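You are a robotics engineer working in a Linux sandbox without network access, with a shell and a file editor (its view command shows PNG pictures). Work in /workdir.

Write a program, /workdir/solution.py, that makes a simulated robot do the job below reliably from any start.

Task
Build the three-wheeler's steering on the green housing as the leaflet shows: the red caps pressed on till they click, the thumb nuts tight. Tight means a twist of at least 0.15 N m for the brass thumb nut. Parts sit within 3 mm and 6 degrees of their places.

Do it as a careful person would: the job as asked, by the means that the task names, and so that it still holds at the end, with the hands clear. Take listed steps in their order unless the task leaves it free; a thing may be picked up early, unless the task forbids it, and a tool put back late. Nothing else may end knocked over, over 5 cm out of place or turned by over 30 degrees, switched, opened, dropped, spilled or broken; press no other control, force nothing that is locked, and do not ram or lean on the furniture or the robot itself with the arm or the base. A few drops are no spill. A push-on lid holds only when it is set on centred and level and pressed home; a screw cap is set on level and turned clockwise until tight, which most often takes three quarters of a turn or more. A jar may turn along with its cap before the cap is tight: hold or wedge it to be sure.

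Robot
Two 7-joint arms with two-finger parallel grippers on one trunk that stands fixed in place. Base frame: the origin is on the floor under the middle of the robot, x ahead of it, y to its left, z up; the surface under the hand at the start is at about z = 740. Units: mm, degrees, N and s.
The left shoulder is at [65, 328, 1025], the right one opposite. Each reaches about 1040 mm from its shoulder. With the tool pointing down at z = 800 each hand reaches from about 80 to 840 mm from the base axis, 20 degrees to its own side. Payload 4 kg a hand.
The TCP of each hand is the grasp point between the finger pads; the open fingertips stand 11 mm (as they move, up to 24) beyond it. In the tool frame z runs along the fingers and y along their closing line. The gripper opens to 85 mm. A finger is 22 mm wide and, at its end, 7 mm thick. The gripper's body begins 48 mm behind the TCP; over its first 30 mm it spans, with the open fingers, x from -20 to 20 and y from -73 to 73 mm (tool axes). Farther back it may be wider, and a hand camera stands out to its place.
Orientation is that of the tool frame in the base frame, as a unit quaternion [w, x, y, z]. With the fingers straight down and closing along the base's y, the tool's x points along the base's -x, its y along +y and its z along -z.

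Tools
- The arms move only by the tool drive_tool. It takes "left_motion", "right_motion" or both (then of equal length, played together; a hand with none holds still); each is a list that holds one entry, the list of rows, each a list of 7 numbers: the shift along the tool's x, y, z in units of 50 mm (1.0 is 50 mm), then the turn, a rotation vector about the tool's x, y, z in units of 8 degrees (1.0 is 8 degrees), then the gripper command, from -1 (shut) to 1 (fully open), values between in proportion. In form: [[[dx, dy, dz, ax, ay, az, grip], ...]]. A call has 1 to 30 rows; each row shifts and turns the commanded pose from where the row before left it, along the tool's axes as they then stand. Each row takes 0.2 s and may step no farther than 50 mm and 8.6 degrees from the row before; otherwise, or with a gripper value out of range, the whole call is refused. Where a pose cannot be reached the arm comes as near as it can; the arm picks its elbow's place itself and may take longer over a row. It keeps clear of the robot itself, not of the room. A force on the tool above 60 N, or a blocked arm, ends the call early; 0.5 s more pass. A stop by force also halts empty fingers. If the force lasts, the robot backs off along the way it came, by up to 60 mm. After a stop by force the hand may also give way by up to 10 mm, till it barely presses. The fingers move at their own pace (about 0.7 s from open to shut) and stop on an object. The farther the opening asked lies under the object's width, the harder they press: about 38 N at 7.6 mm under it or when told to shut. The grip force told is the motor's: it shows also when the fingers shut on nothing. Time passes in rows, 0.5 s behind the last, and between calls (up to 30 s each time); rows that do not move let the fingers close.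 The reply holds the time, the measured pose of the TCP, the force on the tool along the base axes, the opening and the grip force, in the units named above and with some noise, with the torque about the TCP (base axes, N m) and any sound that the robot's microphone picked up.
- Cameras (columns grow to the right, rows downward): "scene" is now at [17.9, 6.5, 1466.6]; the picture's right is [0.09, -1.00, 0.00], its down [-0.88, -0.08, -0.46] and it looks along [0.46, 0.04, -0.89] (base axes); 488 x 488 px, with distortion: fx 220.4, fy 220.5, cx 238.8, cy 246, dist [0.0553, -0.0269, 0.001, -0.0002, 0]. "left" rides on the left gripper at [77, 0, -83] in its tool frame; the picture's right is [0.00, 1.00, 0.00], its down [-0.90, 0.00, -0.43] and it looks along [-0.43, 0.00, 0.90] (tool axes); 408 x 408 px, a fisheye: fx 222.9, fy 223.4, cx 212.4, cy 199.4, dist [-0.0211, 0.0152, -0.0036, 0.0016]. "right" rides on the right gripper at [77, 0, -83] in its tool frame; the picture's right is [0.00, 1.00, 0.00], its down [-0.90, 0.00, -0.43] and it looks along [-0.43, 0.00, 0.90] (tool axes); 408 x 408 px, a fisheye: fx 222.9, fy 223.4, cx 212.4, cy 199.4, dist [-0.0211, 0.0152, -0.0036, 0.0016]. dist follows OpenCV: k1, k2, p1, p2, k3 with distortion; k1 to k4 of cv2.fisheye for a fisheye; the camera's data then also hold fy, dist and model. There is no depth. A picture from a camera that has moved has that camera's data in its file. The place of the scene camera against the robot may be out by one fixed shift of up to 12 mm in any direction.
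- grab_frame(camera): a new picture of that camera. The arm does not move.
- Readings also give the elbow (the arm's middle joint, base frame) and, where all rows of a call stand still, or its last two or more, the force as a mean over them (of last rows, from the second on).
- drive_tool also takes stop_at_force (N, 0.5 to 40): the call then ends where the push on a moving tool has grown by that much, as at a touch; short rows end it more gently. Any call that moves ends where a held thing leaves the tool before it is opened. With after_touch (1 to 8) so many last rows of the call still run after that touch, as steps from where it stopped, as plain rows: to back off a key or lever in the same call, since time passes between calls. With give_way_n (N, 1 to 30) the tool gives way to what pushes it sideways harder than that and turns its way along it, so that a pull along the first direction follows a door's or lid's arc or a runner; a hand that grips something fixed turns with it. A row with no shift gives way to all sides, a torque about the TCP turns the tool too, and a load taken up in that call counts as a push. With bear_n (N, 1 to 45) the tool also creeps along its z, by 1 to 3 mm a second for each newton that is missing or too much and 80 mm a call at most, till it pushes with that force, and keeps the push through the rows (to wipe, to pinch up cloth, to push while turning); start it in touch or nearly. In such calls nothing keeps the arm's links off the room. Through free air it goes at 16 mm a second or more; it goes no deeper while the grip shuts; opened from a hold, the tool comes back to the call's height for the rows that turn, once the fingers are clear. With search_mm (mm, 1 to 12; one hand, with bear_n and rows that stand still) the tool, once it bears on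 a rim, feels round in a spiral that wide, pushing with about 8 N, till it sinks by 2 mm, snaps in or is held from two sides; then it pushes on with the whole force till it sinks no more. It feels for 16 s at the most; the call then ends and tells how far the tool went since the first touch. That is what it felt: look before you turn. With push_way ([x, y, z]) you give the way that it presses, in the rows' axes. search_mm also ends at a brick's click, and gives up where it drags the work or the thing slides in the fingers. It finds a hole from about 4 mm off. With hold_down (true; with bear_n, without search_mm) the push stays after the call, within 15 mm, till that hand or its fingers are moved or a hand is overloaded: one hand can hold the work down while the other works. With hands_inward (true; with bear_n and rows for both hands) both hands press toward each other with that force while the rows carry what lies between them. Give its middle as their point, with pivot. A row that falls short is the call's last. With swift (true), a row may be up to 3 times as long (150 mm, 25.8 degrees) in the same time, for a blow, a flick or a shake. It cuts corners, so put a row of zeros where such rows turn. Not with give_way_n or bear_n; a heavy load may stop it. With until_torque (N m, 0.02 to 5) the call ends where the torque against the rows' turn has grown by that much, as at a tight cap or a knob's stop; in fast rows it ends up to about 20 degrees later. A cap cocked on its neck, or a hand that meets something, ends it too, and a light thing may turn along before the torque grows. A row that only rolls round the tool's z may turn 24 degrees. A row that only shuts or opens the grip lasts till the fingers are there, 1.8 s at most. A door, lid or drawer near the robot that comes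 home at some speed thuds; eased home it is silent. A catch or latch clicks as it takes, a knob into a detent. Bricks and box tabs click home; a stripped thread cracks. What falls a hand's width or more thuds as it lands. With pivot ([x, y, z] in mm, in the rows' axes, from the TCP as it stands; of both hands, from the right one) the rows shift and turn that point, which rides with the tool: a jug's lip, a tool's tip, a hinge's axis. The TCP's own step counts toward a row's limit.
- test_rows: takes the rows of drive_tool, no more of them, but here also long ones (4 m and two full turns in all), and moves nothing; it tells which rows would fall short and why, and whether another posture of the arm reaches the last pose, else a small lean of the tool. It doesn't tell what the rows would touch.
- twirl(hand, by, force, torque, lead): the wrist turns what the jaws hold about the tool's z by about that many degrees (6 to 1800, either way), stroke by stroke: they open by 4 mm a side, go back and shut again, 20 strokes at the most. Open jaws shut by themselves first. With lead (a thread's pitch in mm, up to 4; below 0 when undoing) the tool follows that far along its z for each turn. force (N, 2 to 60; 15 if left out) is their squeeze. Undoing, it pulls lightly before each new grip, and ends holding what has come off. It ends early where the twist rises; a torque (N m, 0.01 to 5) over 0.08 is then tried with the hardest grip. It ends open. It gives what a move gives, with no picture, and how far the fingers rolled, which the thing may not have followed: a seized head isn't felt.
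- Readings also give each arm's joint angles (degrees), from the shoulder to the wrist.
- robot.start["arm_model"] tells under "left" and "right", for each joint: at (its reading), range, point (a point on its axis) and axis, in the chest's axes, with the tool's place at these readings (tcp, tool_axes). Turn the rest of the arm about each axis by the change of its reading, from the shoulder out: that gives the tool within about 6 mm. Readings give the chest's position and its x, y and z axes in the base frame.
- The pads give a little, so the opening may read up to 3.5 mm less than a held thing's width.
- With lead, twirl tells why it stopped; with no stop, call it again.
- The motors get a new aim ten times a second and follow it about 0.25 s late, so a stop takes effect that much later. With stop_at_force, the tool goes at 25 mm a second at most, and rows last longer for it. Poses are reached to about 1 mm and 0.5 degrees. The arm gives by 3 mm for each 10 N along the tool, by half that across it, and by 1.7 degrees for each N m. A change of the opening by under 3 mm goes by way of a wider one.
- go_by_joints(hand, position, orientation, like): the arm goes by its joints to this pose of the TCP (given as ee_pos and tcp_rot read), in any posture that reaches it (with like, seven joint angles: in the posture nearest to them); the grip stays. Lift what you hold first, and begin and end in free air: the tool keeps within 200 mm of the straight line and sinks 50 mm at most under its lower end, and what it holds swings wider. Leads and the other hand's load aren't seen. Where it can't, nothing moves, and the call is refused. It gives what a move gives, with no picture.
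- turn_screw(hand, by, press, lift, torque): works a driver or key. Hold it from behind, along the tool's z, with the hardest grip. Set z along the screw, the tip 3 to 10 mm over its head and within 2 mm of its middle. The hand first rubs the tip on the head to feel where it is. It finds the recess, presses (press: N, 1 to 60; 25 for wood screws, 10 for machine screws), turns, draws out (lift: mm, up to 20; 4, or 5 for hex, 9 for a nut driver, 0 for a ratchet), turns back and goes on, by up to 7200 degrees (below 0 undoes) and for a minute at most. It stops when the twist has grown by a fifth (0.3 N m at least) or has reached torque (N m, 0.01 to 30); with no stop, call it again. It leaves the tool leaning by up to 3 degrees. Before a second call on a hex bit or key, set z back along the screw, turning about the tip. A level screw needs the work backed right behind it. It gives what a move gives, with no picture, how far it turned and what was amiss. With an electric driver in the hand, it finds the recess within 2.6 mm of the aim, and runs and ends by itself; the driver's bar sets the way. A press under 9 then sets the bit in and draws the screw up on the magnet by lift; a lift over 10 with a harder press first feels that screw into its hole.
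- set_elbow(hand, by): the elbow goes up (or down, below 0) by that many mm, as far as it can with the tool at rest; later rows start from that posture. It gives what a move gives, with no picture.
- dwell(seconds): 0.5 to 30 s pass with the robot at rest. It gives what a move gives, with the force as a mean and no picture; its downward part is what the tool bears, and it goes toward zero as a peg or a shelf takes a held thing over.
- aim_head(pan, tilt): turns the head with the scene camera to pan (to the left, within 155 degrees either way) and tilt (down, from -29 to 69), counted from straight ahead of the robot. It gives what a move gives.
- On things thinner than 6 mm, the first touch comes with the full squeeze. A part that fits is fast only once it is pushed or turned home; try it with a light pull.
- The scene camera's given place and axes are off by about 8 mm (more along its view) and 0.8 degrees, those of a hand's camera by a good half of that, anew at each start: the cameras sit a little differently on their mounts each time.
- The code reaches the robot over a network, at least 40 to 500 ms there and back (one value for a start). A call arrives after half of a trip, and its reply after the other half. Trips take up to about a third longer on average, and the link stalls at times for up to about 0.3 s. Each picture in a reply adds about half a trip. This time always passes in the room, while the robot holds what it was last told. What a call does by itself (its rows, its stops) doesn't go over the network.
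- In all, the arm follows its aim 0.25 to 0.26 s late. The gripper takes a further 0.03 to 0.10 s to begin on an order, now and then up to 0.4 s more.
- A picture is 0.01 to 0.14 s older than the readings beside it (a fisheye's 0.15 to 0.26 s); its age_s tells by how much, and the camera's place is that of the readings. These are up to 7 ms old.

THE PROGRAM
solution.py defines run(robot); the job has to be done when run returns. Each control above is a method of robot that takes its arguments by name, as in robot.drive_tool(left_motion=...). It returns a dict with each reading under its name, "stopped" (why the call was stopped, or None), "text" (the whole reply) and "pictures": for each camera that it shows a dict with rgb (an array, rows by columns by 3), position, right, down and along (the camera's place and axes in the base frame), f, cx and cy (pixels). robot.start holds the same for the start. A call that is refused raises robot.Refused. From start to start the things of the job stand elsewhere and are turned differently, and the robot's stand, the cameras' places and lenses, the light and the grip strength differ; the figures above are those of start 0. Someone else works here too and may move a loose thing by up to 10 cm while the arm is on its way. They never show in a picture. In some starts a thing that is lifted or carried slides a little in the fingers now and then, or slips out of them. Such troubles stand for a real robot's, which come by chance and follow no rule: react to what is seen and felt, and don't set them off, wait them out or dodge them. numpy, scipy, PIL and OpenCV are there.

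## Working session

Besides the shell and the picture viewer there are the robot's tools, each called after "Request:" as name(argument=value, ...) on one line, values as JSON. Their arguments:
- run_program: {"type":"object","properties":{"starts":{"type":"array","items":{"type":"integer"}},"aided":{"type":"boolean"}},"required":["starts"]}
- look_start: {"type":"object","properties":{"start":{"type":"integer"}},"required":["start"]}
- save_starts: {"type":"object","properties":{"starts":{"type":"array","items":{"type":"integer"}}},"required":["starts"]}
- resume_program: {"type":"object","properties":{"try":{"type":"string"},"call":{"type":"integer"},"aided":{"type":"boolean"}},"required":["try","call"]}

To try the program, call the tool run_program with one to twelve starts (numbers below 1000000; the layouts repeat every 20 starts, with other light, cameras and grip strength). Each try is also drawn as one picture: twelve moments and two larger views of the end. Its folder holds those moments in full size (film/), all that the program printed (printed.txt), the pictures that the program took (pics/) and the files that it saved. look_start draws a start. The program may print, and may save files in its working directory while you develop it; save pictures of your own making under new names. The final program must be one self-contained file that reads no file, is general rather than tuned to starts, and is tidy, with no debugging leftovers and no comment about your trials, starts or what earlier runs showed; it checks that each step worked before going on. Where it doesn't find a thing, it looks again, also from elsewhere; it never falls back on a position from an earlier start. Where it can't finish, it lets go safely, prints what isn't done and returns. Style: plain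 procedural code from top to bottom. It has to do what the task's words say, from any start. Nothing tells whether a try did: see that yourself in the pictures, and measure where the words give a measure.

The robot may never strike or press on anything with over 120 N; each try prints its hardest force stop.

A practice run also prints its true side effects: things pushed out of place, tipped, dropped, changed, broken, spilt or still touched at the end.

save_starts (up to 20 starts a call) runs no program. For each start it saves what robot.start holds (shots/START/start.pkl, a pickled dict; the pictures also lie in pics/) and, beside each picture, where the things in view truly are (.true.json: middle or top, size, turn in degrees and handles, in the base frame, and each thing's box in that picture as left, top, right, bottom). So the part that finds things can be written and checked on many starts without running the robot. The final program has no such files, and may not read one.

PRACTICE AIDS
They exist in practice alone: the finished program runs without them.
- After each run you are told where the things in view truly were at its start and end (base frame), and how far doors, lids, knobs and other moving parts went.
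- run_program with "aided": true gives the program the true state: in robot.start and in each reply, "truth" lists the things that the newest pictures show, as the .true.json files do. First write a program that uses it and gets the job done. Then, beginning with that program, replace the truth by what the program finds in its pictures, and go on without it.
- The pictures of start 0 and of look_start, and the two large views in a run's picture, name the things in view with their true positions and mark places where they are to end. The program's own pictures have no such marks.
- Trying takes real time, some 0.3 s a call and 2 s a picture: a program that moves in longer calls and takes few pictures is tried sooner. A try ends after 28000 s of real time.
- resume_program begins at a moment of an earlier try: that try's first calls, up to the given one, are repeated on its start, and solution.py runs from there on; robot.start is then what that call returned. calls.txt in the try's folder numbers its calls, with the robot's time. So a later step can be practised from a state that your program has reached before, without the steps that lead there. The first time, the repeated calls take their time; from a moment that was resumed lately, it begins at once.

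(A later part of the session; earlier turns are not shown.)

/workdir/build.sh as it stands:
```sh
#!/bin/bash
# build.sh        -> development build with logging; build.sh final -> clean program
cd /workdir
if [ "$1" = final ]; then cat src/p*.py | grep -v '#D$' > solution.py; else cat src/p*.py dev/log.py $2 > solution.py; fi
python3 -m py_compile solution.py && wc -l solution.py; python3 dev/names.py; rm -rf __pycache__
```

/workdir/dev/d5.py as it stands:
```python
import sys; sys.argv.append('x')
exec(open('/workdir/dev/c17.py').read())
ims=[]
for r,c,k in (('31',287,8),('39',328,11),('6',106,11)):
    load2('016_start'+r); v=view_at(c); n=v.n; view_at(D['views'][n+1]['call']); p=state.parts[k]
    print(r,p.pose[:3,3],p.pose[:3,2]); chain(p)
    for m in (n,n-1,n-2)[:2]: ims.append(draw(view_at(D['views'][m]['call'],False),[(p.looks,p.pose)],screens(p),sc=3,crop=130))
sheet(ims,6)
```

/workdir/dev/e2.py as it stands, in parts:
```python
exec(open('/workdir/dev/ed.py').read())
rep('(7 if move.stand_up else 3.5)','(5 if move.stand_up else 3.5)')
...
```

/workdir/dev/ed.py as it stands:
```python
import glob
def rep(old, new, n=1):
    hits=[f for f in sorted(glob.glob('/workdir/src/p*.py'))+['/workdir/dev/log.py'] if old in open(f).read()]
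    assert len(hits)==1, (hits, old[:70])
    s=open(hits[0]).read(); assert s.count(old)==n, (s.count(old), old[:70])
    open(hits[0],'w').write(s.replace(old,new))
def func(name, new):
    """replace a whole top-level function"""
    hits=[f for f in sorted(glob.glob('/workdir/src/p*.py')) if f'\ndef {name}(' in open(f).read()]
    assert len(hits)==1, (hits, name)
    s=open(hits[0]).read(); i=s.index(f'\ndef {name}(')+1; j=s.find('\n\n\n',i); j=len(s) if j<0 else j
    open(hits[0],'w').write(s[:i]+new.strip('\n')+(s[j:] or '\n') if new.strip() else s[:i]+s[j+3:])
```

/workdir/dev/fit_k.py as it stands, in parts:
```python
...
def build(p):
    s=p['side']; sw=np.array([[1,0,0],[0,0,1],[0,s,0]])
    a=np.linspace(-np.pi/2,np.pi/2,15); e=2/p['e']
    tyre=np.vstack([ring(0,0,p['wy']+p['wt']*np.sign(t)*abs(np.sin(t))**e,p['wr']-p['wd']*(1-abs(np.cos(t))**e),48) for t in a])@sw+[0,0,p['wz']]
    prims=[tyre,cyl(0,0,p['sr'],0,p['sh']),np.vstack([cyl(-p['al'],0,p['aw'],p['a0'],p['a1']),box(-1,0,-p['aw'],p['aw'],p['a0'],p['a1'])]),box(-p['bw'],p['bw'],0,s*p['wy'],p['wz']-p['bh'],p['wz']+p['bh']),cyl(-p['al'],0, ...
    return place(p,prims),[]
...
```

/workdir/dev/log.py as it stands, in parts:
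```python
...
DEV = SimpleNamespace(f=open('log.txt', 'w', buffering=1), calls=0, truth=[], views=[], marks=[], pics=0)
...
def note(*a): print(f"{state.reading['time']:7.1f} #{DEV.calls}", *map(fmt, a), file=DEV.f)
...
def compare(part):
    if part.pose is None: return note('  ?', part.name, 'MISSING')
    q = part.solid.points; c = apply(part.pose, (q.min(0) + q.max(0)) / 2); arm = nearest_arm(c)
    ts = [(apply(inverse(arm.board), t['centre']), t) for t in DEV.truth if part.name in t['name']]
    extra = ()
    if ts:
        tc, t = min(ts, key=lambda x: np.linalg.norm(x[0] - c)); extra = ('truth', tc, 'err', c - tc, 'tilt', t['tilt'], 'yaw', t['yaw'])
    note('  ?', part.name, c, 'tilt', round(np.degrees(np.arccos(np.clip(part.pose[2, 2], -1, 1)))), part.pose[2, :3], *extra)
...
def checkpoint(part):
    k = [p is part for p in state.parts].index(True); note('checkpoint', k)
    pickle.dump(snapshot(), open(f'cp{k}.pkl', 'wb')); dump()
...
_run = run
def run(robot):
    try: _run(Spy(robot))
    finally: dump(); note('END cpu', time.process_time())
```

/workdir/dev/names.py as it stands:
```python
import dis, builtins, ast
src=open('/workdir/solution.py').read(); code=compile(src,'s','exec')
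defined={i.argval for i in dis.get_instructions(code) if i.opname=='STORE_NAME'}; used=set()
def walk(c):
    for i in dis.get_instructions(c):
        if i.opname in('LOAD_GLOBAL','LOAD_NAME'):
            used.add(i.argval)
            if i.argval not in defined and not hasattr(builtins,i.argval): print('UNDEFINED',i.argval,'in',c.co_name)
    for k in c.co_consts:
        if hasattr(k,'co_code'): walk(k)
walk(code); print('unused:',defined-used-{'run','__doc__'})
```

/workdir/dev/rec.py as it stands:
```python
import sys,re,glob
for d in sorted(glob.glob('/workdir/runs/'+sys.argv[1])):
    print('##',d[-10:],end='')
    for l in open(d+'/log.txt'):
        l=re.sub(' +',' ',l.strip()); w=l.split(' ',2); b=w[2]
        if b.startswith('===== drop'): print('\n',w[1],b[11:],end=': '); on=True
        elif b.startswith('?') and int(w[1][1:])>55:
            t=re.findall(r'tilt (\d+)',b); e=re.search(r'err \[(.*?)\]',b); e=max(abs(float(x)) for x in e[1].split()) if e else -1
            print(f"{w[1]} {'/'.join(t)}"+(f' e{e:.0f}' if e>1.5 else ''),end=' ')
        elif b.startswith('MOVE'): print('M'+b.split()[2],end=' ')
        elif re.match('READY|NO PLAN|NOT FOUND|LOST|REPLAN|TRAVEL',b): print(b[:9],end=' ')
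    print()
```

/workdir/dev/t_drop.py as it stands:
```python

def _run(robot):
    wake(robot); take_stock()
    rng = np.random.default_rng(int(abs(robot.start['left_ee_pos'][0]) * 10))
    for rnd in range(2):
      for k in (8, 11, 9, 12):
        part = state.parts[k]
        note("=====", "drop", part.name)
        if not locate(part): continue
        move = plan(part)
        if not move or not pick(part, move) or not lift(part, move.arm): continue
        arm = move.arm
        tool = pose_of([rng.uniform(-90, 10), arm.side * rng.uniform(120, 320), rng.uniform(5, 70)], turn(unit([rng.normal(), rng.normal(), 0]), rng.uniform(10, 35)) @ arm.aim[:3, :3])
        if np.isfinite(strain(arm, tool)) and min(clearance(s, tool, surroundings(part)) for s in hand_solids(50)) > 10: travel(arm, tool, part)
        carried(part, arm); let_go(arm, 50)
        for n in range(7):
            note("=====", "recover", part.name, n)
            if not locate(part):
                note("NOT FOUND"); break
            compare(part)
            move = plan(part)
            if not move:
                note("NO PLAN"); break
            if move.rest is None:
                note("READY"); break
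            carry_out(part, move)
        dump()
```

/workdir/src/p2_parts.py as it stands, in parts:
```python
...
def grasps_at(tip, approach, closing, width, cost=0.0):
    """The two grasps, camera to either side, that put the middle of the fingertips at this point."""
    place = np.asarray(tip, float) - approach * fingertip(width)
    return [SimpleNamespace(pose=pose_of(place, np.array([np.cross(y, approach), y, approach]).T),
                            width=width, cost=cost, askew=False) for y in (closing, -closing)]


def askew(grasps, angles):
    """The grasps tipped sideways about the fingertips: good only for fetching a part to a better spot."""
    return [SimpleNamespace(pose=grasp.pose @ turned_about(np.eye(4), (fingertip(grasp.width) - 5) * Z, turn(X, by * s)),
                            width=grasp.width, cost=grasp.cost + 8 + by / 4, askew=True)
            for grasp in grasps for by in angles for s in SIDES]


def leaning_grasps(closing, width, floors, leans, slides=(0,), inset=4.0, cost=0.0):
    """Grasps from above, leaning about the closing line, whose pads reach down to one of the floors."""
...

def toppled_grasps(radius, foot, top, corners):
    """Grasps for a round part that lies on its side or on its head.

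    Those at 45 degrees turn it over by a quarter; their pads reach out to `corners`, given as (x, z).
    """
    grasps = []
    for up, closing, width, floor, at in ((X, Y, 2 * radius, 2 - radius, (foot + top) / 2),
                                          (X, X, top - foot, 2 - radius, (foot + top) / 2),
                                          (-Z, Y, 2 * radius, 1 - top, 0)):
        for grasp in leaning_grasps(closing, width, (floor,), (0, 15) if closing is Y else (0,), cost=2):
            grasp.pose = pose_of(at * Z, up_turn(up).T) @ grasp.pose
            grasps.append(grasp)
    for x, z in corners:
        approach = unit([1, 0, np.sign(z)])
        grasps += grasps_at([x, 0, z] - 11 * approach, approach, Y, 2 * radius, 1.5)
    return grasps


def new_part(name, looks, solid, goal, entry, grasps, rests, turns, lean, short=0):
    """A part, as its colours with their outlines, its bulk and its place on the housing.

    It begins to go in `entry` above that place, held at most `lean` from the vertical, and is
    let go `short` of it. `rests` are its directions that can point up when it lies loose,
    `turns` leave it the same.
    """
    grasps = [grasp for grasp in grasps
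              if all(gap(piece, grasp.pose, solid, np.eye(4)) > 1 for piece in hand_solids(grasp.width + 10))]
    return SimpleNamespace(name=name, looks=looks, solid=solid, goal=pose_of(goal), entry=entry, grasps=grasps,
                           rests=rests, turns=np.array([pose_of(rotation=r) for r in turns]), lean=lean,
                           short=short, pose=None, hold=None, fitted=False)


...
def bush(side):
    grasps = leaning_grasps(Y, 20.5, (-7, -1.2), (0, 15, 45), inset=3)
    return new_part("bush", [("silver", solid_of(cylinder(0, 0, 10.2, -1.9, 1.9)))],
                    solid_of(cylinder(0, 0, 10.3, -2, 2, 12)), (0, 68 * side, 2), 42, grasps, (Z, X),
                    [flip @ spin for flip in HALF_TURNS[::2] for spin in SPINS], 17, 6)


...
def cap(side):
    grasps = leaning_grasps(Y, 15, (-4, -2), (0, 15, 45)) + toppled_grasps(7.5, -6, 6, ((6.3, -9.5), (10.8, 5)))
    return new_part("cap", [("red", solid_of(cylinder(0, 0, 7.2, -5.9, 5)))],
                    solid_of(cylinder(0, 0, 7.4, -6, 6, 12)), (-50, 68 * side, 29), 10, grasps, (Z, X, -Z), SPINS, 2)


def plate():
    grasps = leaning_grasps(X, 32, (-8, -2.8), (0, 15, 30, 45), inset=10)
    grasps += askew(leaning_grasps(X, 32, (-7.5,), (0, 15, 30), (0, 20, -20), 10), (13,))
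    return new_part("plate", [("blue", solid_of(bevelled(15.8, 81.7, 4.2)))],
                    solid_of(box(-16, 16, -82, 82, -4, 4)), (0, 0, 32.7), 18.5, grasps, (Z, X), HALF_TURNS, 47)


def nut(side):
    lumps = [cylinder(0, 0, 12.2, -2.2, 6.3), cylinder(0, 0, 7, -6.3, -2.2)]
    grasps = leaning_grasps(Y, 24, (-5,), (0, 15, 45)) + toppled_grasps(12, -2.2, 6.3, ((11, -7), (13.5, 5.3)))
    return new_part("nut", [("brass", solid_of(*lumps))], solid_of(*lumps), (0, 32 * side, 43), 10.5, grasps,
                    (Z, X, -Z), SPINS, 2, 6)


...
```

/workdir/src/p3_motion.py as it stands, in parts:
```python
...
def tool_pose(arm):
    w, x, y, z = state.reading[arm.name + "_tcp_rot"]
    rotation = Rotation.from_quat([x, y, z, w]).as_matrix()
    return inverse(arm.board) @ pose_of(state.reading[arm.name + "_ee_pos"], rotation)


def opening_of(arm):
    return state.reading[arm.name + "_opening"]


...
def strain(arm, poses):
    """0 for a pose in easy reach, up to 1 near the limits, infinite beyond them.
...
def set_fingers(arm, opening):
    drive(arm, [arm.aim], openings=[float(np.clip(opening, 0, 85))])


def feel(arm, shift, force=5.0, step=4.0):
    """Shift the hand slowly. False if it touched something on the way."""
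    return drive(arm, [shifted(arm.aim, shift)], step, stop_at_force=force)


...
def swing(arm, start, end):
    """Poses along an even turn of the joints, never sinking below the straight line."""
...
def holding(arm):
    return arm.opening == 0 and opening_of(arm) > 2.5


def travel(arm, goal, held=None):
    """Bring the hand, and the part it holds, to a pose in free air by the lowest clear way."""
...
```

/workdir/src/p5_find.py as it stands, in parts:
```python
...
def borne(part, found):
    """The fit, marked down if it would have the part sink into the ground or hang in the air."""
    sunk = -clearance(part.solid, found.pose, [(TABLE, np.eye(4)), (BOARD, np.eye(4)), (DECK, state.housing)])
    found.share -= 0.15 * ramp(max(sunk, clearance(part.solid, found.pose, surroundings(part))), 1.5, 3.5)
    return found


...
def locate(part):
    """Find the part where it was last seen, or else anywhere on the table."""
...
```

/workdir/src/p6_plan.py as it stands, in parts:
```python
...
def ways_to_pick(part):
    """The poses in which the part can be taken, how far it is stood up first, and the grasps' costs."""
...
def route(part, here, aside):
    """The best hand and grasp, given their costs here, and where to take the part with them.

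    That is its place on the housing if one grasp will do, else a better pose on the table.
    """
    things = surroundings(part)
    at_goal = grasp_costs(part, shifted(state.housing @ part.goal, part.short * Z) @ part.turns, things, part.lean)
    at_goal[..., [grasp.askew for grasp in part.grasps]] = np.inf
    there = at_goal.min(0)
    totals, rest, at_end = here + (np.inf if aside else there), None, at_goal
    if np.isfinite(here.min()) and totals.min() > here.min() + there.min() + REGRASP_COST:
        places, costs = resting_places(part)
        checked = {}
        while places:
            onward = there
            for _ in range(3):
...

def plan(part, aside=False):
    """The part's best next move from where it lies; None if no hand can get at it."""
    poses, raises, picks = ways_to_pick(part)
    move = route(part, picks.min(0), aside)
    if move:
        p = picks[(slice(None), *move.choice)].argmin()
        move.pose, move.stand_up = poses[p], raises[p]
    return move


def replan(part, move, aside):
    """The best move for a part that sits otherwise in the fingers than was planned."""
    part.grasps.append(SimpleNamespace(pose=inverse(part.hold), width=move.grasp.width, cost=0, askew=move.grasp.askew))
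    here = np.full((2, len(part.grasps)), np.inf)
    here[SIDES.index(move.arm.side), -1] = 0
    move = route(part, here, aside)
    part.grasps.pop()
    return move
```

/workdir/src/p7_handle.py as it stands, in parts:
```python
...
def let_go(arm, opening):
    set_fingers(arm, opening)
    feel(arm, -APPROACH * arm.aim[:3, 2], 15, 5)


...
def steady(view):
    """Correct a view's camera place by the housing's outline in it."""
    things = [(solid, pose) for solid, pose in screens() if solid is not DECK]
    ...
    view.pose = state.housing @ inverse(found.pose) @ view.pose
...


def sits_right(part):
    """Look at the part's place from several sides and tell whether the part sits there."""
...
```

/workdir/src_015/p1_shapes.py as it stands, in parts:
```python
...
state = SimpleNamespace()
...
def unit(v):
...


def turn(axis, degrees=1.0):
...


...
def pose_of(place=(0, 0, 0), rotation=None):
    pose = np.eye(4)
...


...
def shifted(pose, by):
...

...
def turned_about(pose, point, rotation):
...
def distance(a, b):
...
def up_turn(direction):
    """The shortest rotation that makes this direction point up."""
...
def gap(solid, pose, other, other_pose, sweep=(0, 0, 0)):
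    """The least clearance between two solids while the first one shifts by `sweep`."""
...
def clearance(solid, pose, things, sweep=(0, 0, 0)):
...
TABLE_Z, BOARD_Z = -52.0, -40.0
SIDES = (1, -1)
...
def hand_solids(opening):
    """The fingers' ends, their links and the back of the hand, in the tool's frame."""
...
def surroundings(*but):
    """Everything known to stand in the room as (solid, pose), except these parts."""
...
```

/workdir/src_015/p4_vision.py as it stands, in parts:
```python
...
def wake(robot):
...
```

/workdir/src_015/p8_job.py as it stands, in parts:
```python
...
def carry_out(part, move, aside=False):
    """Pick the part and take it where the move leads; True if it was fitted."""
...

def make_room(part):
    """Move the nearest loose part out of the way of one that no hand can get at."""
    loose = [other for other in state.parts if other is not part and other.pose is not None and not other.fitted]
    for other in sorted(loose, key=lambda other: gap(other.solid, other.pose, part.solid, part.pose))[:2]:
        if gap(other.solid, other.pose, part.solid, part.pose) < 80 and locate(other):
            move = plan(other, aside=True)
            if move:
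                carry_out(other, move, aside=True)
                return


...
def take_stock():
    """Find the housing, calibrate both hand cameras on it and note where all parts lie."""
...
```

```bash
cd /workdir && export OMP_NUM_THREADS=1; cat > dev/e3.py <<'E'
exec(open('/workdir/dev/ed.py').read())
func('askew','''
def makeshift(grasps):
    """The grasps tipped sideways, slid across or made shallower: good only for fetching a part to a better spot."""
    changes = [turned_about(np.eye(4), 19 * Z, turn(X, 13 * s)) for s in SIDES]
    changes += [pose_of([x, 0, z]) for x, z in ((8, 0), (-8, 0), (0, -3), (8, -3), (-8, -3))]
    return [SimpleNamespace(pose=grasp.pose @ change, width=grasp.width, cost=grasp.cost + 11, makeshift=True)
            for grasp in grasps for change in changes]
''')
rep('cost=cost, askew=False)','cost=cost, makeshift=False)')
rep('[grasp.askew for grasp','[grasp.makeshift for grasp')
rep('''cost=0, askew=move.grasp.askew))''','''cost=0, makeshift=move.grasp.makeshift))''')
rep('''    grasps += askew(leaning_grasps(X, 32, (-7.5,), (0, 15, 30), (0, 20, -20), 10), (13,))
''','''    grasps += leaning_grasps(X, 32, (-7.5, -2.8), (0, 15, 30), (20, -20), 10, cost=8)
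''')
func('toppled_grasps','''
def toppled_grasps(radius, height, waist, corners):
    """Grasps for a round part that lies on its side or on its head; `waist` is the middle of its widest piece.

    Those at 45 degrees turn it over by a quarter; their pads reach out to `corners`, given as (x, z).
    """
    grasps = []
    for up, closing, width, floor, at in ((X, Y, 2 * radius, -5.5, waist), (X, X, height, -3, 0),
                                          (-Z, Y, 2 * radius, 1 - height / 2, 0)):
        for grasp in leaning_grasps(closing, width, (floor,), (0, 15) if closing is Y else (0,), cost=2):
            grasp.pose = pose_of(at * Z, up_turn(up).T) @ grasp.pose
            grasps.append(grasp)
    for x, z in corners:
        approach = unit([1, 0, np.sign(z)])
        grasps += grasps_at([x, 0, z] - 11 * approach, approach, Y, 2 * radius, 1.5)
    return grasps
''')
rep('toppled_grasps(7.5, -6, 6,','toppled_grasps(7.5, 12, 0,')
rep('toppled_grasps(12, -2.2, 6.3,','toppled_grasps(12, 12.6, 2,')
rep('''    grasps = leaning_grasps(Y, 20.5, (-7, -1.2), (0, 15, 45), inset=3)
''','''    grasps = leaning_grasps(Y, 20.5, (-7, -1.2), (0, 15, 45), inset=3) + grasps_at(3 * X, X, Z, 4, 4)
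''')
func('plan','''
def plan(part, aside=False):
    """The part's best next move from where it lies; None if no hand can get at it."""
    poses, raises, picks = ways_to_pick(part)
    move = route(part, picks.min(0), aside)
    if move:
        p = picks[(slice(None), *move.choice)].argmin()
        move.pose, move.stand_up = poses[p], raises[p]
    elif not part.grasps[-1].makeshift and part.name != "knuckle":
        usual = part.grasps
        part.grasps = usual + clear_of(part.solid, makeshift(usual))
        move = plan(part, aside)
        note("makeshift", move is not None)  #D
        part.grasps = usual
    return move
''')
rep('''    grasps = [grasp for grasp in grasps
              if all(gap(piece, grasp.pose, solid, np.eye(4)) > 1 for piece in hand_solids(grasp.width + 10))]
    return SimpleNamespace(name=name, looks=looks, solid=solid, goal=pose_of(goal), entry=entry, grasps=grasps,
                           rests=rests, turns=np.array([pose_of(rotation=r) for r in turns]), lean=lean,
                           short=short, pose=None, hold=None, fitted=False)
''','''    return SimpleNamespace(name=name, looks=looks, solid=solid, goal=pose_of(goal), entry=entry, lean=lean, short=short,
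                           grasps=clear_of(solid, grasps), rests=rests, turns=np.array([pose_of(rotation=r) for r in turns]),
                           pose=None, hold=None, fitted=False)
''')
rep('''def new_part(''','''def clear_of(solid, grasps):
    """The grasps whose open hand does not touch the part itself."""
    return [grasp for grasp in grasps
            if all(gap(piece, grasp.pose, solid, np.eye(4)) > 1 for piece in hand_solids(grasp.width + 10))]


def new_part(''')
func('install','''
def clear_place(part):
    """Take a loose part away that lies where this one is to go."""
    for other in loose_parts(part):
        if gap(part.solid, state.housing @ part.goal, other.solid, other.pose, part.entry * Z) < 1:
            note("CLEAR:", other.name)  #D
            put_aside(other)


def attempt(part):
    """Find the part and make its next move; True once it sits in its place, None if it was not found."""
    note("=====", part.name, part.goal[1, 3])  #D
    clear_place(part)
    if not locate(part):
        note("NOT FOUND")  #D
        return None
    compare(part)  #D
    move = plan(part)
    if not move:
        note("NO PLAN")  #D
        make_room(part)
    return bool(move) and carry_out(part, move) and sits_right(part)


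def free_hands():
    """Set down whatever a hand still holds, and take both hands away."""
    for arm in sorted(state.arms.values(), key=lambda one: -distance(one.aim, one.home)):
        arm.aim = tool_pose(arm)
        if holding(arm):
            feel(arm, (TABLE_Z - arm.aim[2, 3]) * Z, 3, 2)
            let_go(arm, opening_of(arm) + 8)
        travel(arm, arm.home)


def install(part):
    """Fit one part, starting over from where it then lies whenever a step fails."""
    outcomes = []
    while True not in outcomes and len(outcomes) < 16 and outcomes.count(None) < 3:
        try:
            outcomes.append(attempt(part))
        except state.robot.Refused as refusal:
            print("The robot refused a move:", refusal)
            outcomes.append(False)
            free_hands()
    compare(part)  #D
    return outcomes[-1] is True
''')
func('make_room','''
def loose_parts(but):
    return [part for part in state.parts if part is not but and part.pose is not None and not part.fitted]


def put_aside(part):
    """Move a loose part to free ground; False if no hand can get at it."""
    move = locate(part) and plan(part, aside=True)
    if move:
        carry_out(part, move, aside=True)
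    return bool(move)


def make_room(part):
    """Move the nearest loose part out of the way of one that no hand can get at."""
    for other in sorted(loose_parts(part), key=lambda other: gap(other.solid, other.pose, part.solid, part.pose))[:2]:
        if gap(other.solid, other.pose, part.solid, part.pose) < 80 and put_aside(other):
            return
''')
func('run','''
def run(robot):
    wake(robot)
    if take_stock():
        for part in state.parts:
            checkpoint(part)  #D
            part.fitted = install(part)
            if not part.fitted:
                break
    else:
        print("The green housing was not found.")
    free_hands()
    missing = [part.name for part in state.parts if not part.fitted]
    print("Not fitted: " + ", ".join(missing) if missing else "The steering is built.")
''')
E
python3 dev/e3.py; sed -i 's/\.askew/.makeshift/g' dev/c17.py; ./build.sh; time python3 dev/c17.py; python3 dev/d5.py
```

```text
1824 solution.py
unused: {'os', 'copy'}
plate rw32k l20 c16.5 ->[-215. -100.][0. 0. 1.] lw32 l0 c0.0
nut lw24 l0 c0.0
nut rw24 l0 c2.7
knuckle lw24 l15 s48 c3.4
knuckle rw24 l37 c0.8
25 [586.23  35.74 791.82] [   0.56    0.83    0.04   -0.01   -0.05    1.      0.83   -0.56   -0.02  286.89 -226.04    9.29]
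knuckle rw7 l33 c26.3 ->[-260. -100.][0. 1. 0.] lw7 l60 c20.8 ->[-260.  100.][-0.8 -0.6  0. ] lw24 l67 c6.1
rod lw28 l0 c0.0
20 [636.26 136.21 791.62] [ -0.97   0.23  -0.01   0.18   0.8    0.58   0.14   0.56  -0.82 146.49 433.55 -26.86]
knuckle lw24 l35 c13.9 ->[-215.  100.][-0.6  0.6 -0.6] lw24 l55 c7.8 ->[-215.  100.][-0.6  0.6  0.6] lw24 l45 c1.1
knuckle rw24 l50 c7.6 ->[-215. -400.][-0.6 -0.6  0.6] rw24 l45 c1.1
rod lw28 l15 c1.2
22 [636.31  35.82 791.81] [ -0.64   0.03  -0.77  -0.77   0.03   0.64   0.04   1.     0.01 176.88 470.15 -42.3 ]
knuckle lw24 l18 s48 c10.4 ->[-215.  300.][-0.6  0.6  0.6] lw24 l45 c1.1
knuckle rw24 l13 s24 c1.4
rod lw28 l16 c13.1 ->[ 15. 470.][1.  0.  0.1] lw28 l36 c5.6
31 [-55.33 261.03 -32.6 ] [-0.88  0.47  0.  ]
cap lw12k l0 c25.0 ->[ 15. 290.][1. 0. 0.] lw15 l45 c8.2 ->[ 15. 470.][0. 0. 1.] lw15 l0 c0.0
39 [-46.23 202.35 -27.8 ] [-0.21  0.98  0.  ]
nut lw13 l0 c13.5 ->[ 15. 290.][1. 0. 0.] lw24 l45 c7.9 ->[  15. -180.][0. 0. 1.] rw24 l0 c0.0
6 [-60.52 277.68 -27.8 ] [ 0.99 -0.13 -0.  ]
nut lw13 l0 c13.5 ->[ 15. 180.][1. 0. 0.] lw24 l45 c9.5 ->[ 15. 470.][0. 0. 1.] lw24 l0 c0.0
real	0m21.249s
user	0m19.884s
sys	0m0.436s
```

```bash
cd /workdir && export OMP_NUM_THREADS=1
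cat > dev/t_slip.py <<'E'

_travel = travel
DEV.rng = None; DEV.dropped = []
def travel(arm, goal, held=None):
    if DEV.rng is None: DEV.rng = np.random.default_rng(int(abs(state.robot.start['left_ee_pos'][0]) * 10))
    if held and np.hypot(*(goal @ held.hold)[:2, 3]) < 100 and not any(held is p for p in DEV.dropped) and DEV.rng.random() < 0.3:
        DEV.dropped.append(held)
        way = swing(arm, shifted(arm.aim, (goal[2, 3] - arm.aim[2, 3]) * Z), goal)
        pose = way[int(len(way) * DEV.rng.uniform(0.3, 1))]
        while clearance(held.solid, pose @ held.hold, surroundings(held)) < 12 or min(clearance(s, pose, surroundings(held)) for s in hand_solids(opening_of(arm) + 20)) < 5: pose = shifted(pose, 10 * Z)
        if np.isfinite(strain(arm, pose)) and _travel(arm, pose, held):
            note("TEST: drop", held.name, (pose @ held.hold)[:3, 3])
            set_fingers(arm, opening_of(arm) + 20); set_fingers(arm, 0)
            return False
    return _travel(arm, goal, held)
E
./build.sh dev dev/t_slip.py
```

```text
1839 solution.py
unused: {'os', 'copy'}
```

Request:
run_program(starts=[2,4,7,11,16,18,19,20,25,29], aided=true)

```text
start 2: the program ran to its end; ended at 871 s after 500 calls; force stops 0; side effects: none; picture: runs/017_start2/film.png
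truly, at the start (base frame, mm): white nylon bush middle [566.0, 231.0, 762.0], turned -90.0 degrees; pink wheel knuckle middle [796.0, 519.0, 769.0], turned -2.0 degrees; yellow return block middle [524.0, 124.0, 760.0], turned -66.0 degrees; white nylon bush middle [566.0, -159.0, 762.0], turned -90.0 degrees; pink wheel knuckle middle [693.0, -305.0, 782.0], turned -7.0 degrees; yellow return block middle [628.0, -281.0, 760.0], turned -90.0 degrees; silver track rod middle [621.0, 457.0, 750.0], turned -18.0 degrees; blue clamp plate middle [776.0, -69.0, 766.0], turned -90.0 degrees; orange reflector middle [470.0, -15.0, 754.0], turned -177.0 degrees; red push-on cap middle [566.0, 291.0, 766.0], turned 90.0 degrees; brass thumb nut middle [566.0, 351.0, 766.0], turned 90.0 degrees; red push-on cap middle [566.0, -219.0, 766.0], turned 90.0 degrees; brass thumb nut middle [566.0, -279.0, 766.0], turned 90.0 degrees; green steering housing middle [637.0, 36.0, 811.0], turned -90.0 degrees; steering board middle [666.0, 36.0, 776.0], turned -90.0 degrees
truly, at the end (base frame, mm): white nylon bush middle [607.0, 171.0, 754.0], turned -68.0 degrees; pink wheel knuckle middle [796.0, 519.0, 769.0], turned -2.0 degrees; yellow return block middle [586.0, 54.0, 800.0], turned -90.0 degrees; white nylon bush middle [566.0, -159.0, 762.0], turned -90.0 degrees; pink wheel knuckle middle [693.0, -305.0, 782.0], turned -7.0 degrees; yellow return block middle [585.0, 18.0, 800.0], turned 90.0 degrees; silver track rod middle [621.0, 457.0, 750.0], turned -18.0 degrees; blue clamp plate middle [776.0, -69.0, 766.0], turned -90.0 degrees; orange reflector middle [558.0, 36.0, 806.0], turned 89.0 degrees; red push-on cap middle [566.0, 291.0, 766.0], turned 90.0 degrees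; brass thumb nut middle [566.0, 351.0, 766.0], turned 90.0 degrees; red push-on cap middle [566.0, -219.0, 766.0], turned 90.0 degrees; brass thumb nut middle [566.0, -279.0, 766.0], turned 90.0 degrees
Not fitted: bush, bush, knuckle, knuckle, rod, cap, cap, plate, nut, nut

start 4: the program ran to its end; ended at 2256 s after 1083 calls; force stops 0; side effects: none; picture: runs/017_start4/film.png
truly, at the start (base frame, mm): white nylon bush middle [516.0, 281.0, 762.0], turned -90.0 degrees; pink wheel knuckle middle [830.0, 401.0, 770.0], turned -12.0 degrees; yellow return block middle [558.0, 461.0, 760.0], turned 40.0 degrees; white nylon bush middle [516.0, -109.0, 762.0], turned -90.0 degrees; pink wheel knuckle middle [622.0, -276.0, 782.0], turned 131.0 degrees; yellow return block middle [468.0, -148.0, 760.0], turned -31.0 degrees; silver track rod middle [577.0, 264.0, 769.0], turned -106.0 degrees; blue clamp plate middle [726.0, -19.0, 766.0], turned -90.0 degrees; orange reflector middle [609.0, -71.0, 766.0], turned -171.0 degrees; red push-on cap middle [516.0, 341.0, 766.0], turned 90.0 degrees; brass thumb nut middle [516.0, 401.0, 766.0], turned 90.0 degrees; red push-on cap middle [516.0, -169.0, 766.0], turned 90.0 degrees; brass thumb nut middle [516.0, -229.0, 766.0], turned 90.0 degrees; green steering housing middle [588.0, 86.0, 811.0], turned -90.0 degrees; steering board middle [616.0, 86.0, 776.0], turned -90.0 degrees
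truly, at the end (base frame, mm): pink wheel knuckle middle [581.0, 178.0, 807.0], turned -89.0 degrees; yellow return block middle [536.0, 103.0, 800.0], turned 91.0 degrees; pink wheel knuckle middle [584.0, -7.0, 807.0], turned -88.0 degrees; yellow return block middle [537.0, 67.0, 800.0], turned 91.0 degrees; silver track rod middle [536.0, 84.0, 813.0], turned 91.0 degrees; blue clamp plate middle [586.0, 85.0, 825.0], turned -89.0 degrees; orange reflector middle [508.0, 84.0, 806.0], turned -89.0 degrees; red push-on cap middle [535.0, 153.0, 821.0], turned 96.0 degrees; brass thumb nut middle [586.0, 118.0, 835.0], turned 41.0 degrees; red push-on cap middle [537.0, 15.0, 821.0], turned -94.0 degrees; brass thumb nut middle [586.0, 54.0, 835.0], turned 101.0 degrees; green steering housing middle [588.0, 86.0, 811.0], turned -89.0 degrees; red towel middle [425.0, -659.0, 759.0], its own corners [[329.0, -710.0, 758.0], [354.0, -578.0, 743.0], [364.0, -581.0, 758.0], [449.0, -731.0, 781.0]], 29% lying open; steering board middle [616.0, 86.0, 776.0], turned -90.0 degrees
The steering is built.

start 7: the program ran to its end; ended at 1752 s after 872 calls; force stops 0; side effects: none; picture: runs/017_start7/film.png
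truly, at the start (base frame, mm): white nylon bush middle [516.0, 231.0, 762.0], turned -90.0 degrees; pink wheel knuckle middle [629.0, 496.0, 770.0], turned 145.0 degrees; yellow return block middle [707.0, 255.0, 760.0], turned 13.0 degrees; white nylon bush middle [516.0, -159.0, 762.0], turned -90.0 degrees; pink wheel knuckle middle [711.0, -316.0, 782.0], turned 73.0 degrees; yellow return block middle [637.0, -137.0, 760.0], turned -45.0 degrees; silver track rod middle [726.0, 141.0, 772.0], turned -90.0 degrees; blue clamp plate middle [726.0, -69.0, 766.0], turned -90.0 degrees; orange reflector middle [428.0, -280.0, 754.0], turned 7.0 degrees; red push-on cap middle [516.0, 291.0, 766.0], turned 90.0 degrees; brass thumb nut middle [516.0, 351.0, 766.0], turned 90.0 degrees; red push-on cap middle [516.0, -219.0, 766.0], turned 90.0 degrees; brass thumb nut middle [516.0, -279.0, 766.0], turned 90.0 degrees; green steering housing middle [587.0, 36.0, 811.0], turned -90.0 degrees; steering board middle [616.0, 36.0, 776.0], turned -90.0 degrees
truly, at the end (base frame, mm): pink wheel knuckle middle [583.0, 130.0, 807.0], turned -91.0 degrees; yellow return block middle [536.0, 55.0, 800.0], turned 89.0 degrees; pink wheel knuckle middle [582.0, -55.0, 807.0], turned -90.0 degrees; yellow return block middle [536.0, 20.0, 800.0], turned -91.0 degrees; silver track rod middle [536.0, 38.0, 813.0], turned -91.0 degrees; blue clamp plate middle [586.0, 38.0, 825.0], turned -90.0 degrees; orange reflector middle [508.0, 38.0, 806.0], turned 89.0 degrees; red push-on cap middle [537.0, 106.0, 821.0], turned -54.0 degrees; brass thumb nut middle [586.0, 69.0, 835.0], turned 19.0 degrees; red push-on cap middle [535.0, -31.0, 821.0], turned -97.0 degrees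; brass thumb nut middle [542.0, -51.0, 764.0], turned -25.0 degrees; green steering housing middle [587.0, 37.0, 811.0], turned -91.0 degrees; red towel middle [425.0, -709.0, 759.0], its own corners [[329.0, -760.0, 758.0], [354.0, -628.0, 743.0], [364.0, -631.0, 758.0], [449.0, -780.0, 781.0]], 29% lying open
Not fitted: nut

start 11: the program ran to its end; ended at 2283 s after 1023 calls; force stops 0; side effects: none; picture: runs/017_start11/film.png
truly, at the start (base frame, mm): white nylon bush middle [516.0, 231.0, 762.0], turned -90.0 degrees; pink wheel knuckle middle [763.0, 343.0, 781.0], turned -78.0 degrees; yellow return block middle [661.0, 308.0, 760.0], turned 162.0 degrees; white nylon bush middle [516.0, -159.0, 762.0], turned -90.0 degrees; pink wheel knuckle middle [376.0, -50.0, 770.0], turned 7.0 degrees; yellow return block middle [580.0, -343.0, 760.0], turned -177.0 degrees; silver track rod middle [650.0, 201.0, 769.0], turned -39.0 degrees; blue clamp plate middle [726.0, -69.0, 766.0], turned -90.0 degrees; orange reflector middle [517.0, -370.0, 743.0], turned 125.0 degrees; red push-on cap middle [516.0, 291.0, 766.0], turned 90.0 degrees; brass thumb nut middle [516.0, 351.0, 766.0], turned 90.0 degrees; red push-on cap middle [516.0, -219.0, 766.0], turned 90.0 degrees; brass thumb nut middle [516.0, -279.0, 766.0], turned 90.0 degrees; green steering housing middle [587.0, 36.0, 811.0], turned -90.0 degrees; steering board middle [616.0, 36.0, 776.0], turned -90.0 degrees; steering leaflet middle [880.0, 35.0, 873.0], turned -90.0 degrees
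truly, at the end (base frame, mm): pink wheel knuckle middle [582.0, 129.0, 807.0], turned -90.0 degrees; yellow return block middle [536.0, 54.0, 800.0], turned 90.0 degrees; pink wheel knuckle middle [584.0, -56.0, 807.0], turned -89.0 degrees; yellow return block middle [536.0, 18.0, 800.0], turned -89.0 degrees; silver track rod middle [536.0, 36.0, 813.0], turned 91.0 degrees; blue clamp plate middle [586.0, 37.0, 825.0], turned -89.0 degrees; orange reflector middle [508.0, 35.0, 806.0], turned 90.0 degrees; red push-on cap middle [535.0, 105.0, 821.0], turned 105.0 degrees; brass thumb nut middle [586.0, 68.0, 835.0], turned 53.0 degrees; red push-on cap middle [537.0, -33.0, 821.0], turned -84.0 degrees; brass thumb nut middle [586.0, 4.0, 835.0], turned 120.0 degrees; green steering housing middle [588.0, 36.0, 811.0], turned -89.0 degrees; red towel middle [425.0, -709.0, 759.0], its own corners [[329.0, -760.0, 758.0], [354.0, -628.0, 743.0], [364.0, -631.0, 758.0], [449.0, -780.0, 781.0]], 29% lying open
The steering is built.

start 16: the program ran to its end; ended at 385 s after 146 calls; force stops 0; side effects: none; picture: runs/017_start16/film.png
truly, at the start (base frame, mm): white nylon bush middle [516.0, 231.0, 762.0], turned -90.0 degrees; pink wheel knuckle middle [626.0, 382.0, 782.0], turned -161.0 degrees; yellow return block middle [442.0, 184.0, 748.0], turned 87.0 degrees; white nylon bush middle [516.0, -159.0, 762.0], turned -90.0 degrees; pink wheel knuckle middle [607.0, -187.0, 782.0], turned -95.0 degrees; yellow return block middle [652.0, -26.0, 760.0], turned -165.0 degrees; silver track rod middle [672.0, 191.0, 770.0], turned -16.0 degrees; blue clamp plate middle [726.0, -69.0, 766.0], turned -90.0 degrees; orange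 reflector middle [442.0, 10.0, 743.0], turned 44.0 degrees; red push-on cap middle [516.0, 291.0, 766.0], turned 90.0 degrees; brass thumb nut middle [516.0, 351.0, 766.0], turned 90.0 degrees; red push-on cap middle [516.0, -219.0, 766.0], turned 90.0 degrees; brass thumb nut middle [516.0, -279.0, 766.0], turned 90.0 degrees; green steering housing middle [588.0, 36.0, 811.0], turned -90.0 degrees; steering board middle [616.0, 36.0, 776.0], turned -90.0 degrees
truly, at the end (base frame, mm): white nylon bush middle [516.0, 231.0, 762.0], turned -90.0 degrees; pink wheel knuckle middle [626.0, 382.0, 782.0], turned -161.0 degrees; yellow return block middle [442.0, 184.0, 748.0], turned 87.0 degrees; white nylon bush middle [516.0, -159.0, 762.0], turned -90.0 degrees; pink wheel knuckle middle [607.0, -187.0, 782.0], turned -95.0 degrees; yellow return block middle [652.0, -26.0, 760.0], turned -165.0 degrees; silver track rod middle [672.0, 191.0, 770.0], turned -16.0 degrees; blue clamp plate middle [726.0, -69.0, 766.0], turned -90.0 degrees; orange reflector middle [442.0, 10.0, 743.0], turned 44.0 degrees; brass thumb nut middle [516.0, 351.0, 766.0], turned 90.0 degrees; red push-on cap middle [516.0, -219.0, 766.0], turned 90.0 degrees; brass thumb nut middle [516.0, -279.0, 766.0], turned 90.0 degrees; green steering housing middle [588.0, 36.0, 811.0], turned -90.0 degrees; red towel middle [425.0, -709.0, 759.0], its own corners [[329.0, -760.0, 758.0], [354.0, -628.0, 743.0], [364.0, -631.0, 758.0], [449.0, -781.0, 781.0]], 29% lying open
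Not fitted: reflector, block, block, bush, bush, knuckle, knuckle, rod, cap, cap, plate, nut, nut

start 18: the program ran to its end; ended at 2074 s after 984 calls; force stops 0; side effects: none; picture: runs/017_start18/film.png
truly, at the start (base frame, mm): white nylon bush middle [516.0, 181.0, 762.0], turned -90.0 degrees; pink wheel knuckle middle [785.0, 396.0, 773.0], turned 84.0 degrees; yellow return block middle [488.0, -102.0, 760.0], turned -176.0 degrees; white nylon bush middle [516.0, -209.0, 762.0], turned -90.0 degrees; pink wheel knuckle middle [614.0, -285.0, 782.0], turned 175.0 degrees; yellow return block middle [662.0, -200.0, 760.0], turned 167.0 degrees; silver track rod middle [724.0, 61.0, 772.0], turned 91.0 degrees; blue clamp plate middle [726.0, -119.0, 766.0], turned -90.0 degrees; orange reflector middle [549.0, -131.0, 766.0], turned 127.0 degrees; red push-on cap middle [516.0, 241.0, 766.0], turned 90.0 degrees; brass thumb nut middle [516.0, 301.0, 766.0], turned 90.0 degrees; red push-on cap middle [516.0, -269.0, 766.0], turned 90.0 degrees; brass thumb nut middle [516.0, -329.0, 766.0], turned 90.0 degrees; green steering housing middle [588.0, -14.0, 811.0], turned -90.0 degrees; steering board middle [616.0, -14.0, 776.0], turned -90.0 degrees
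truly, at the end (base frame, mm): pink wheel knuckle middle [583.0, 79.0, 807.0], turned -91.0 degrees; yellow return block middle [536.0, 5.0, 800.0], turned -90.0 degrees; pink wheel knuckle middle [582.0, -106.0, 807.0], turned -90.0 degrees; yellow return block middle [536.0, -32.0, 800.0], turned -90.0 degrees; silver track rod middle [536.0, -13.0, 813.0], turned 89.0 degrees; blue clamp plate middle [586.0, -14.0, 825.0], turned -90.0 degrees; orange reflector middle [509.0, -13.0, 806.0], turned 89.0 degrees; red push-on cap middle [537.0, 55.0, 821.0], turned 116.0 degrees; brass thumb nut middle [586.0, 18.0, 835.0], turned 39.0 degrees; red push-on cap middle [535.0, -82.0, 821.0], turned 110.0 degrees; brass thumb nut middle [586.0, -46.0, 835.0], turned 83.0 degrees
The steering is built.

start 19: the program ran to its end; ended at 1814 s after 734 calls; force stops 0; side effects: none; picture: runs/017_start19/film.png
truly, at the start (base frame, mm): white nylon bush middle [516.0, 231.0, 762.0], turned -90.0 degrees; pink wheel knuckle middle [664.0, 485.0, 770.0], turned -41.0 degrees; yellow return block middle [484.0, 186.0, 760.0], turned -88.0 degrees; white nylon bush middle [516.0, -159.0, 762.0], turned -90.0 degrees; pink wheel knuckle middle [803.0, -341.0, 772.0], turned 109.0 degrees; yellow return block middle [527.0, -366.0, 748.0], turned -124.0 degrees; silver track rod middle [726.0, 141.0, 772.0], turned -90.0 degrees; blue clamp plate middle [726.0, -69.0, 766.0], turned -90.0 degrees; orange reflector middle [417.0, -243.0, 754.0], turned 70.0 degrees; red push-on cap middle [516.0, 291.0, 766.0], turned 90.0 degrees; brass thumb nut middle [516.0, 351.0, 766.0], turned 90.0 degrees; red push-on cap middle [516.0, -219.0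, 766.0], turned 90.0 degrees; brass thumb nut middle [516.0, -279.0, 766.0], turned 90.0 degrees; green steering housing middle [588.0, 36.0, 811.0], turned -90.0 degrees; steering board middle [616.0, 36.0, 776.0], turned -90.0 degrees
truly, at the end (base frame, mm): pink wheel knuckle middle [582.0, 129.0, 807.0], turned -90.0 degrees; yellow return block middle [536.0, 54.0, 800.0], turned -90.0 degrees; pink wheel knuckle middle [583.0, -56.0, 807.0], turned -89.0 degrees; yellow return block middle [536.0, 18.0, 800.0], turned -90.0 degrees; silver track rod middle [536.0, 36.0, 813.0], turned -90.0 degrees; blue clamp plate middle [586.0, 37.0, 825.0], turned -90.0 degrees; orange reflector middle [508.0, 36.0, 806.0], turned 90.0 degrees; red push-on cap middle [535.0, 105.0, 821.0], turned 106.0 degrees; brass thumb nut middle [586.0, 68.0, 835.0], turned 39.0 degrees; red push-on cap middle [536.0, -33.0, 821.0], turned 97.0 degrees; brass thumb nut middle [586.0, 4.0, 835.0], turned 106.0 degrees; green steering housing middle [587.0, 36.0, 811.0], turned -90.0 degrees; red towel middle [425.0, -709.0, 759.0], its own corners [[329.0, -760.0, 758.0], [354.0, -628.0, 743.0], [364.0, -631.0, 758.0], [449.0, -781.0, 781.0]], 29% lying open
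The steering is built.

start 20: the program ran to its end; ended at 1943 s after 810 calls; force stops 0; side effects: none; picture: runs/017_start20/film.png
truly, at the start (base frame, mm): white nylon bush middle [566.0, 331.0, 762.0], turned -90.0 degrees; pink wheel knuckle middle [792.0, 595.0, 770.0], turned -103.0 degrees; yellow return block middle [847.0, 374.0, 748.0], turned -150.0 degrees; white nylon bush middle [566.0, -59.0, 762.0], turned -90.0 degrees; pink wheel knuckle middle [496.0, -316.0, 772.0], turned 120.0 degrees; yellow return block middle [709.0, 6.0, 760.0], turned 58.0 degrees; silver track rod middle [683.0, 276.0, 769.0], turned -13.0 degrees; blue clamp plate middle [776.0, 31.0, 766.0], turned -90.0 degrees; orange reflector middle [725.0, 72.0, 766.0], turned -179.0 degrees; red push-on cap middle [566.0, 391.0, 766.0], turned 90.0 degrees; brass thumb nut middle [566.0, 451.0, 766.0], turned 90.0 degrees; red push-on cap middle [566.0, -119.0, 766.0], turned 90.0 degrees; brass thumb nut middle [566.0, -179.0, 766.0], turned 90.0 degrees; green steering housing middle [637.0, 136.0, 811.0], turned -90.0 degrees
truly, at the end (base frame, mm): white nylon bush middle [636.0, 204.0, 794.0], turned 128.0 degrees; pink wheel knuckle middle [632.0, 229.0, 807.0], turned -88.0 degrees; yellow return block middle [586.0, 155.0, 800.0], turned 90.0 degrees; white nylon bush middle [635.0, 69.0, 794.0], turned -53.0 degrees; pink wheel knuckle middle [631.0, 44.0, 807.0], turned -91.0 degrees; yellow return block middle [586.0, 119.0, 800.0], turned 89.0 degrees; silver track rod middle [682.0, 333.0, 762.0], turned -9.0 degrees; blue clamp plate middle [776.0, 31.0, 766.0], turned -90.0 degrees; orange reflector middle [558.0,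 137.0, 806.0], turned -90.0 degrees; red push-on cap middle [463.0, 37.0, 746.0], turned 49.0 degrees; brass thumb nut middle [566.0, 451.0, 766.0], turned 90.0 degrees; red push-on cap middle [566.0, -119.0, 766.0], turned 90.0 degrees; brass thumb nut middle [566.0, -179.0, 766.0], turned 90.0 degrees; red towel middle [475.0, -609.0, 759.0], its own corners [[379.0, -660.0, 758.0], [404.0, -528.0, 743.0], [414.0, -531.0, 758.0], [499.0, -680.0, 781.0]], 29% lying open; green steering housing middle [637.0, 137.0, 811.0], turned -90.0 degrees
Not fitted: rod, cap, cap, plate, nut, nut

start 25: the program ran to its end; ended at 2247 s after 884 calls; force stops 0; side effects: none; picture: runs/017_start25/film.png
truly, at the start (base frame, mm): white nylon bush middle [516.0, 231.0, 762.0], turned -90.0 degrees; pink wheel knuckle middle [701.0, 502.0, 770.0], turned 65.0 degrees; yellow return block middle [478.0, 195.0, 760.0], turned 24.0 degrees; white nylon bush middle [516.0, -159.0, 762.0], turned -90.0 degrees; pink wheel knuckle middle [881.0, -200.0, 777.0], turned 90.0 degrees; yellow return block middle [664.0, 147.0, 760.0], turned -102.0 degrees; silver track rod middle [655.0, 252.0, 769.0], turned 2.0 degrees; blue clamp plate middle [726.0, -69.0, 766.0], turned -90.0 degrees; orange reflector middle [658.0, -14.0, 766.0], turned -85.0 degrees; red push-on cap middle [516.0, 291.0, 766.0], turned 90.0 degrees; brass thumb nut middle [516.0, 351.0, 766.0], turned 90.0 degrees; red push-on cap middle [516.0, -219.0, 766.0], turned 90.0 degrees; brass thumb nut middle [516.0, -279.0, 766.0], turned 90.0 degrees; green steering housing middle [588.0, 36.0, 811.0], turned -90.0 degrees; steering board middle [616.0, 36.0, 776.0], turned -90.0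 degrees; steering leaflet middle [878.0, 36.0, 873.0], turned -90.0 degrees
truly, at the end (base frame, mm): pink wheel knuckle middle [585.0, 130.0, 807.0], turned -90.0 degrees; yellow return block middle [539.0, 55.0, 800.0], turned -89.0 degrees; pink wheel knuckle middle [587.0, -55.0, 807.0], turned -89.0 degrees; yellow return block middle [540.0, 18.0, 800.0], turned 91.0 degrees; silver track rod middle [539.0, 37.0, 813.0], turned 91.0 degrees; blue clamp plate middle [590.0, 38.0, 825.0], turned -89.0 degrees; orange reflector middle [511.0, 36.0, 806.0], turned -89.0 degrees; red push-on cap middle [538.0, 105.0, 821.0], turned 99.0 degrees; brass thumb nut middle [589.0, 69.0, 835.0], turned 146.0 degrees; red push-on cap middle [540.0, -32.0, 821.0], turned 91.0 degrees; brass thumb nut middle [590.0, 5.0, 835.0], turned -7.0 degrees; green steering housing middle [591.0, 37.0, 811.0], turned -89.0 degrees; red towel middle [425.0, -709.0, 759.0], its own corners [[329.0, -760.0, 758.0], [354.0, -628.0, 743.0], [364.0, -631.0, 758.0], [449.0, -781.0, 781.0]], 29% lying open
The steering is built.

start 29: the program ran to its end; ended at 1173 s after 617 calls; force stops 0; side effects: none; picture: runs/017_start29/film.png
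truly, at the start (base frame, mm): white nylon bush middle [516.0, 131.0, 762.0], turned -90.0 degrees; pink wheel knuckle middle [574.0, 444.0, 770.0], turned -13.0 degrees; yellow return block middle [449.0, 195.0, 748.0], turned -7.0 degrees; white nylon bush middle [516.0, -259.0, 762.0], turned -90.0 degrees; pink wheel knuckle middle [727.0, -389.0, 782.0], turned -168.0 degrees; yellow return block middle [565.0, -233.0, 760.0], turned 47.0 degrees; silver track rod middle [658.0, 139.0, 769.0], turned 166.0 degrees; blue clamp plate middle [726.0, -169.0, 766.0], turned -90.0 degrees; orange reflector middle [648.0, -142.0, 766.0], turned 71.0 degrees; red push-on cap middle [516.0, 191.0, 766.0], turned 90.0 degrees; brass thumb nut middle [516.0, 251.0, 766.0], turned 90.0 degrees; red push-on cap middle [516.0, -319.0, 766.0], turned 90.0 degrees; brass thumb nut middle [516.0, -379.0, 766.0], turned 90.0 degrees; green steering housing middle [588.0, -64.0, 811.0], turned -90.0 degrees; steering board middle [616.0, -64.0, 776.0], turned -90.0 degrees
truly, at the end (base frame, mm): white nylon bush middle [585.0, 4.0, 794.0], turned -73.0 degrees; pink wheel knuckle middle [574.0, 444.0, 770.0], turned -13.0 degrees; yellow return block middle [535.0, -46.0, 800.0], turned 91.0 degrees; white nylon bush middle [558.0, -201.0, 754.0], turned -70.0 degrees; pink wheel knuckle middle [727.0, -389.0, 782.0], turned -168.0 degrees; yellow return block middle [536.0, -83.0, 800.0], turned -89.0 degrees; silver track rod middle [658.0, 139.0, 769.0], turned 166.0 degrees; blue clamp plate middle [726.0, -169.0, 766.0], turned -90.0 degrees; orange reflector middle [508.0, -65.0, 806.0], turned 90.0 degrees; red push-on cap middle [516.0, 191.0, 766.0], turned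 90.0 degrees; brass thumb nut middle [516.0, 251.0, 766.0], turned 90.0 degrees; red push-on cap middle [516.0, -319.0, 766.0], turned 90.0 degrees; brass thumb nut middle [516.0, -379.0, 766.0], turned 90.0 degrees; green steering housing middle [587.0, -64.0, 811.0], turned -90.0 degrees
Not fitted: bush, knuckle, knuckle, rod, cap, cap, plate, nut, nut
```

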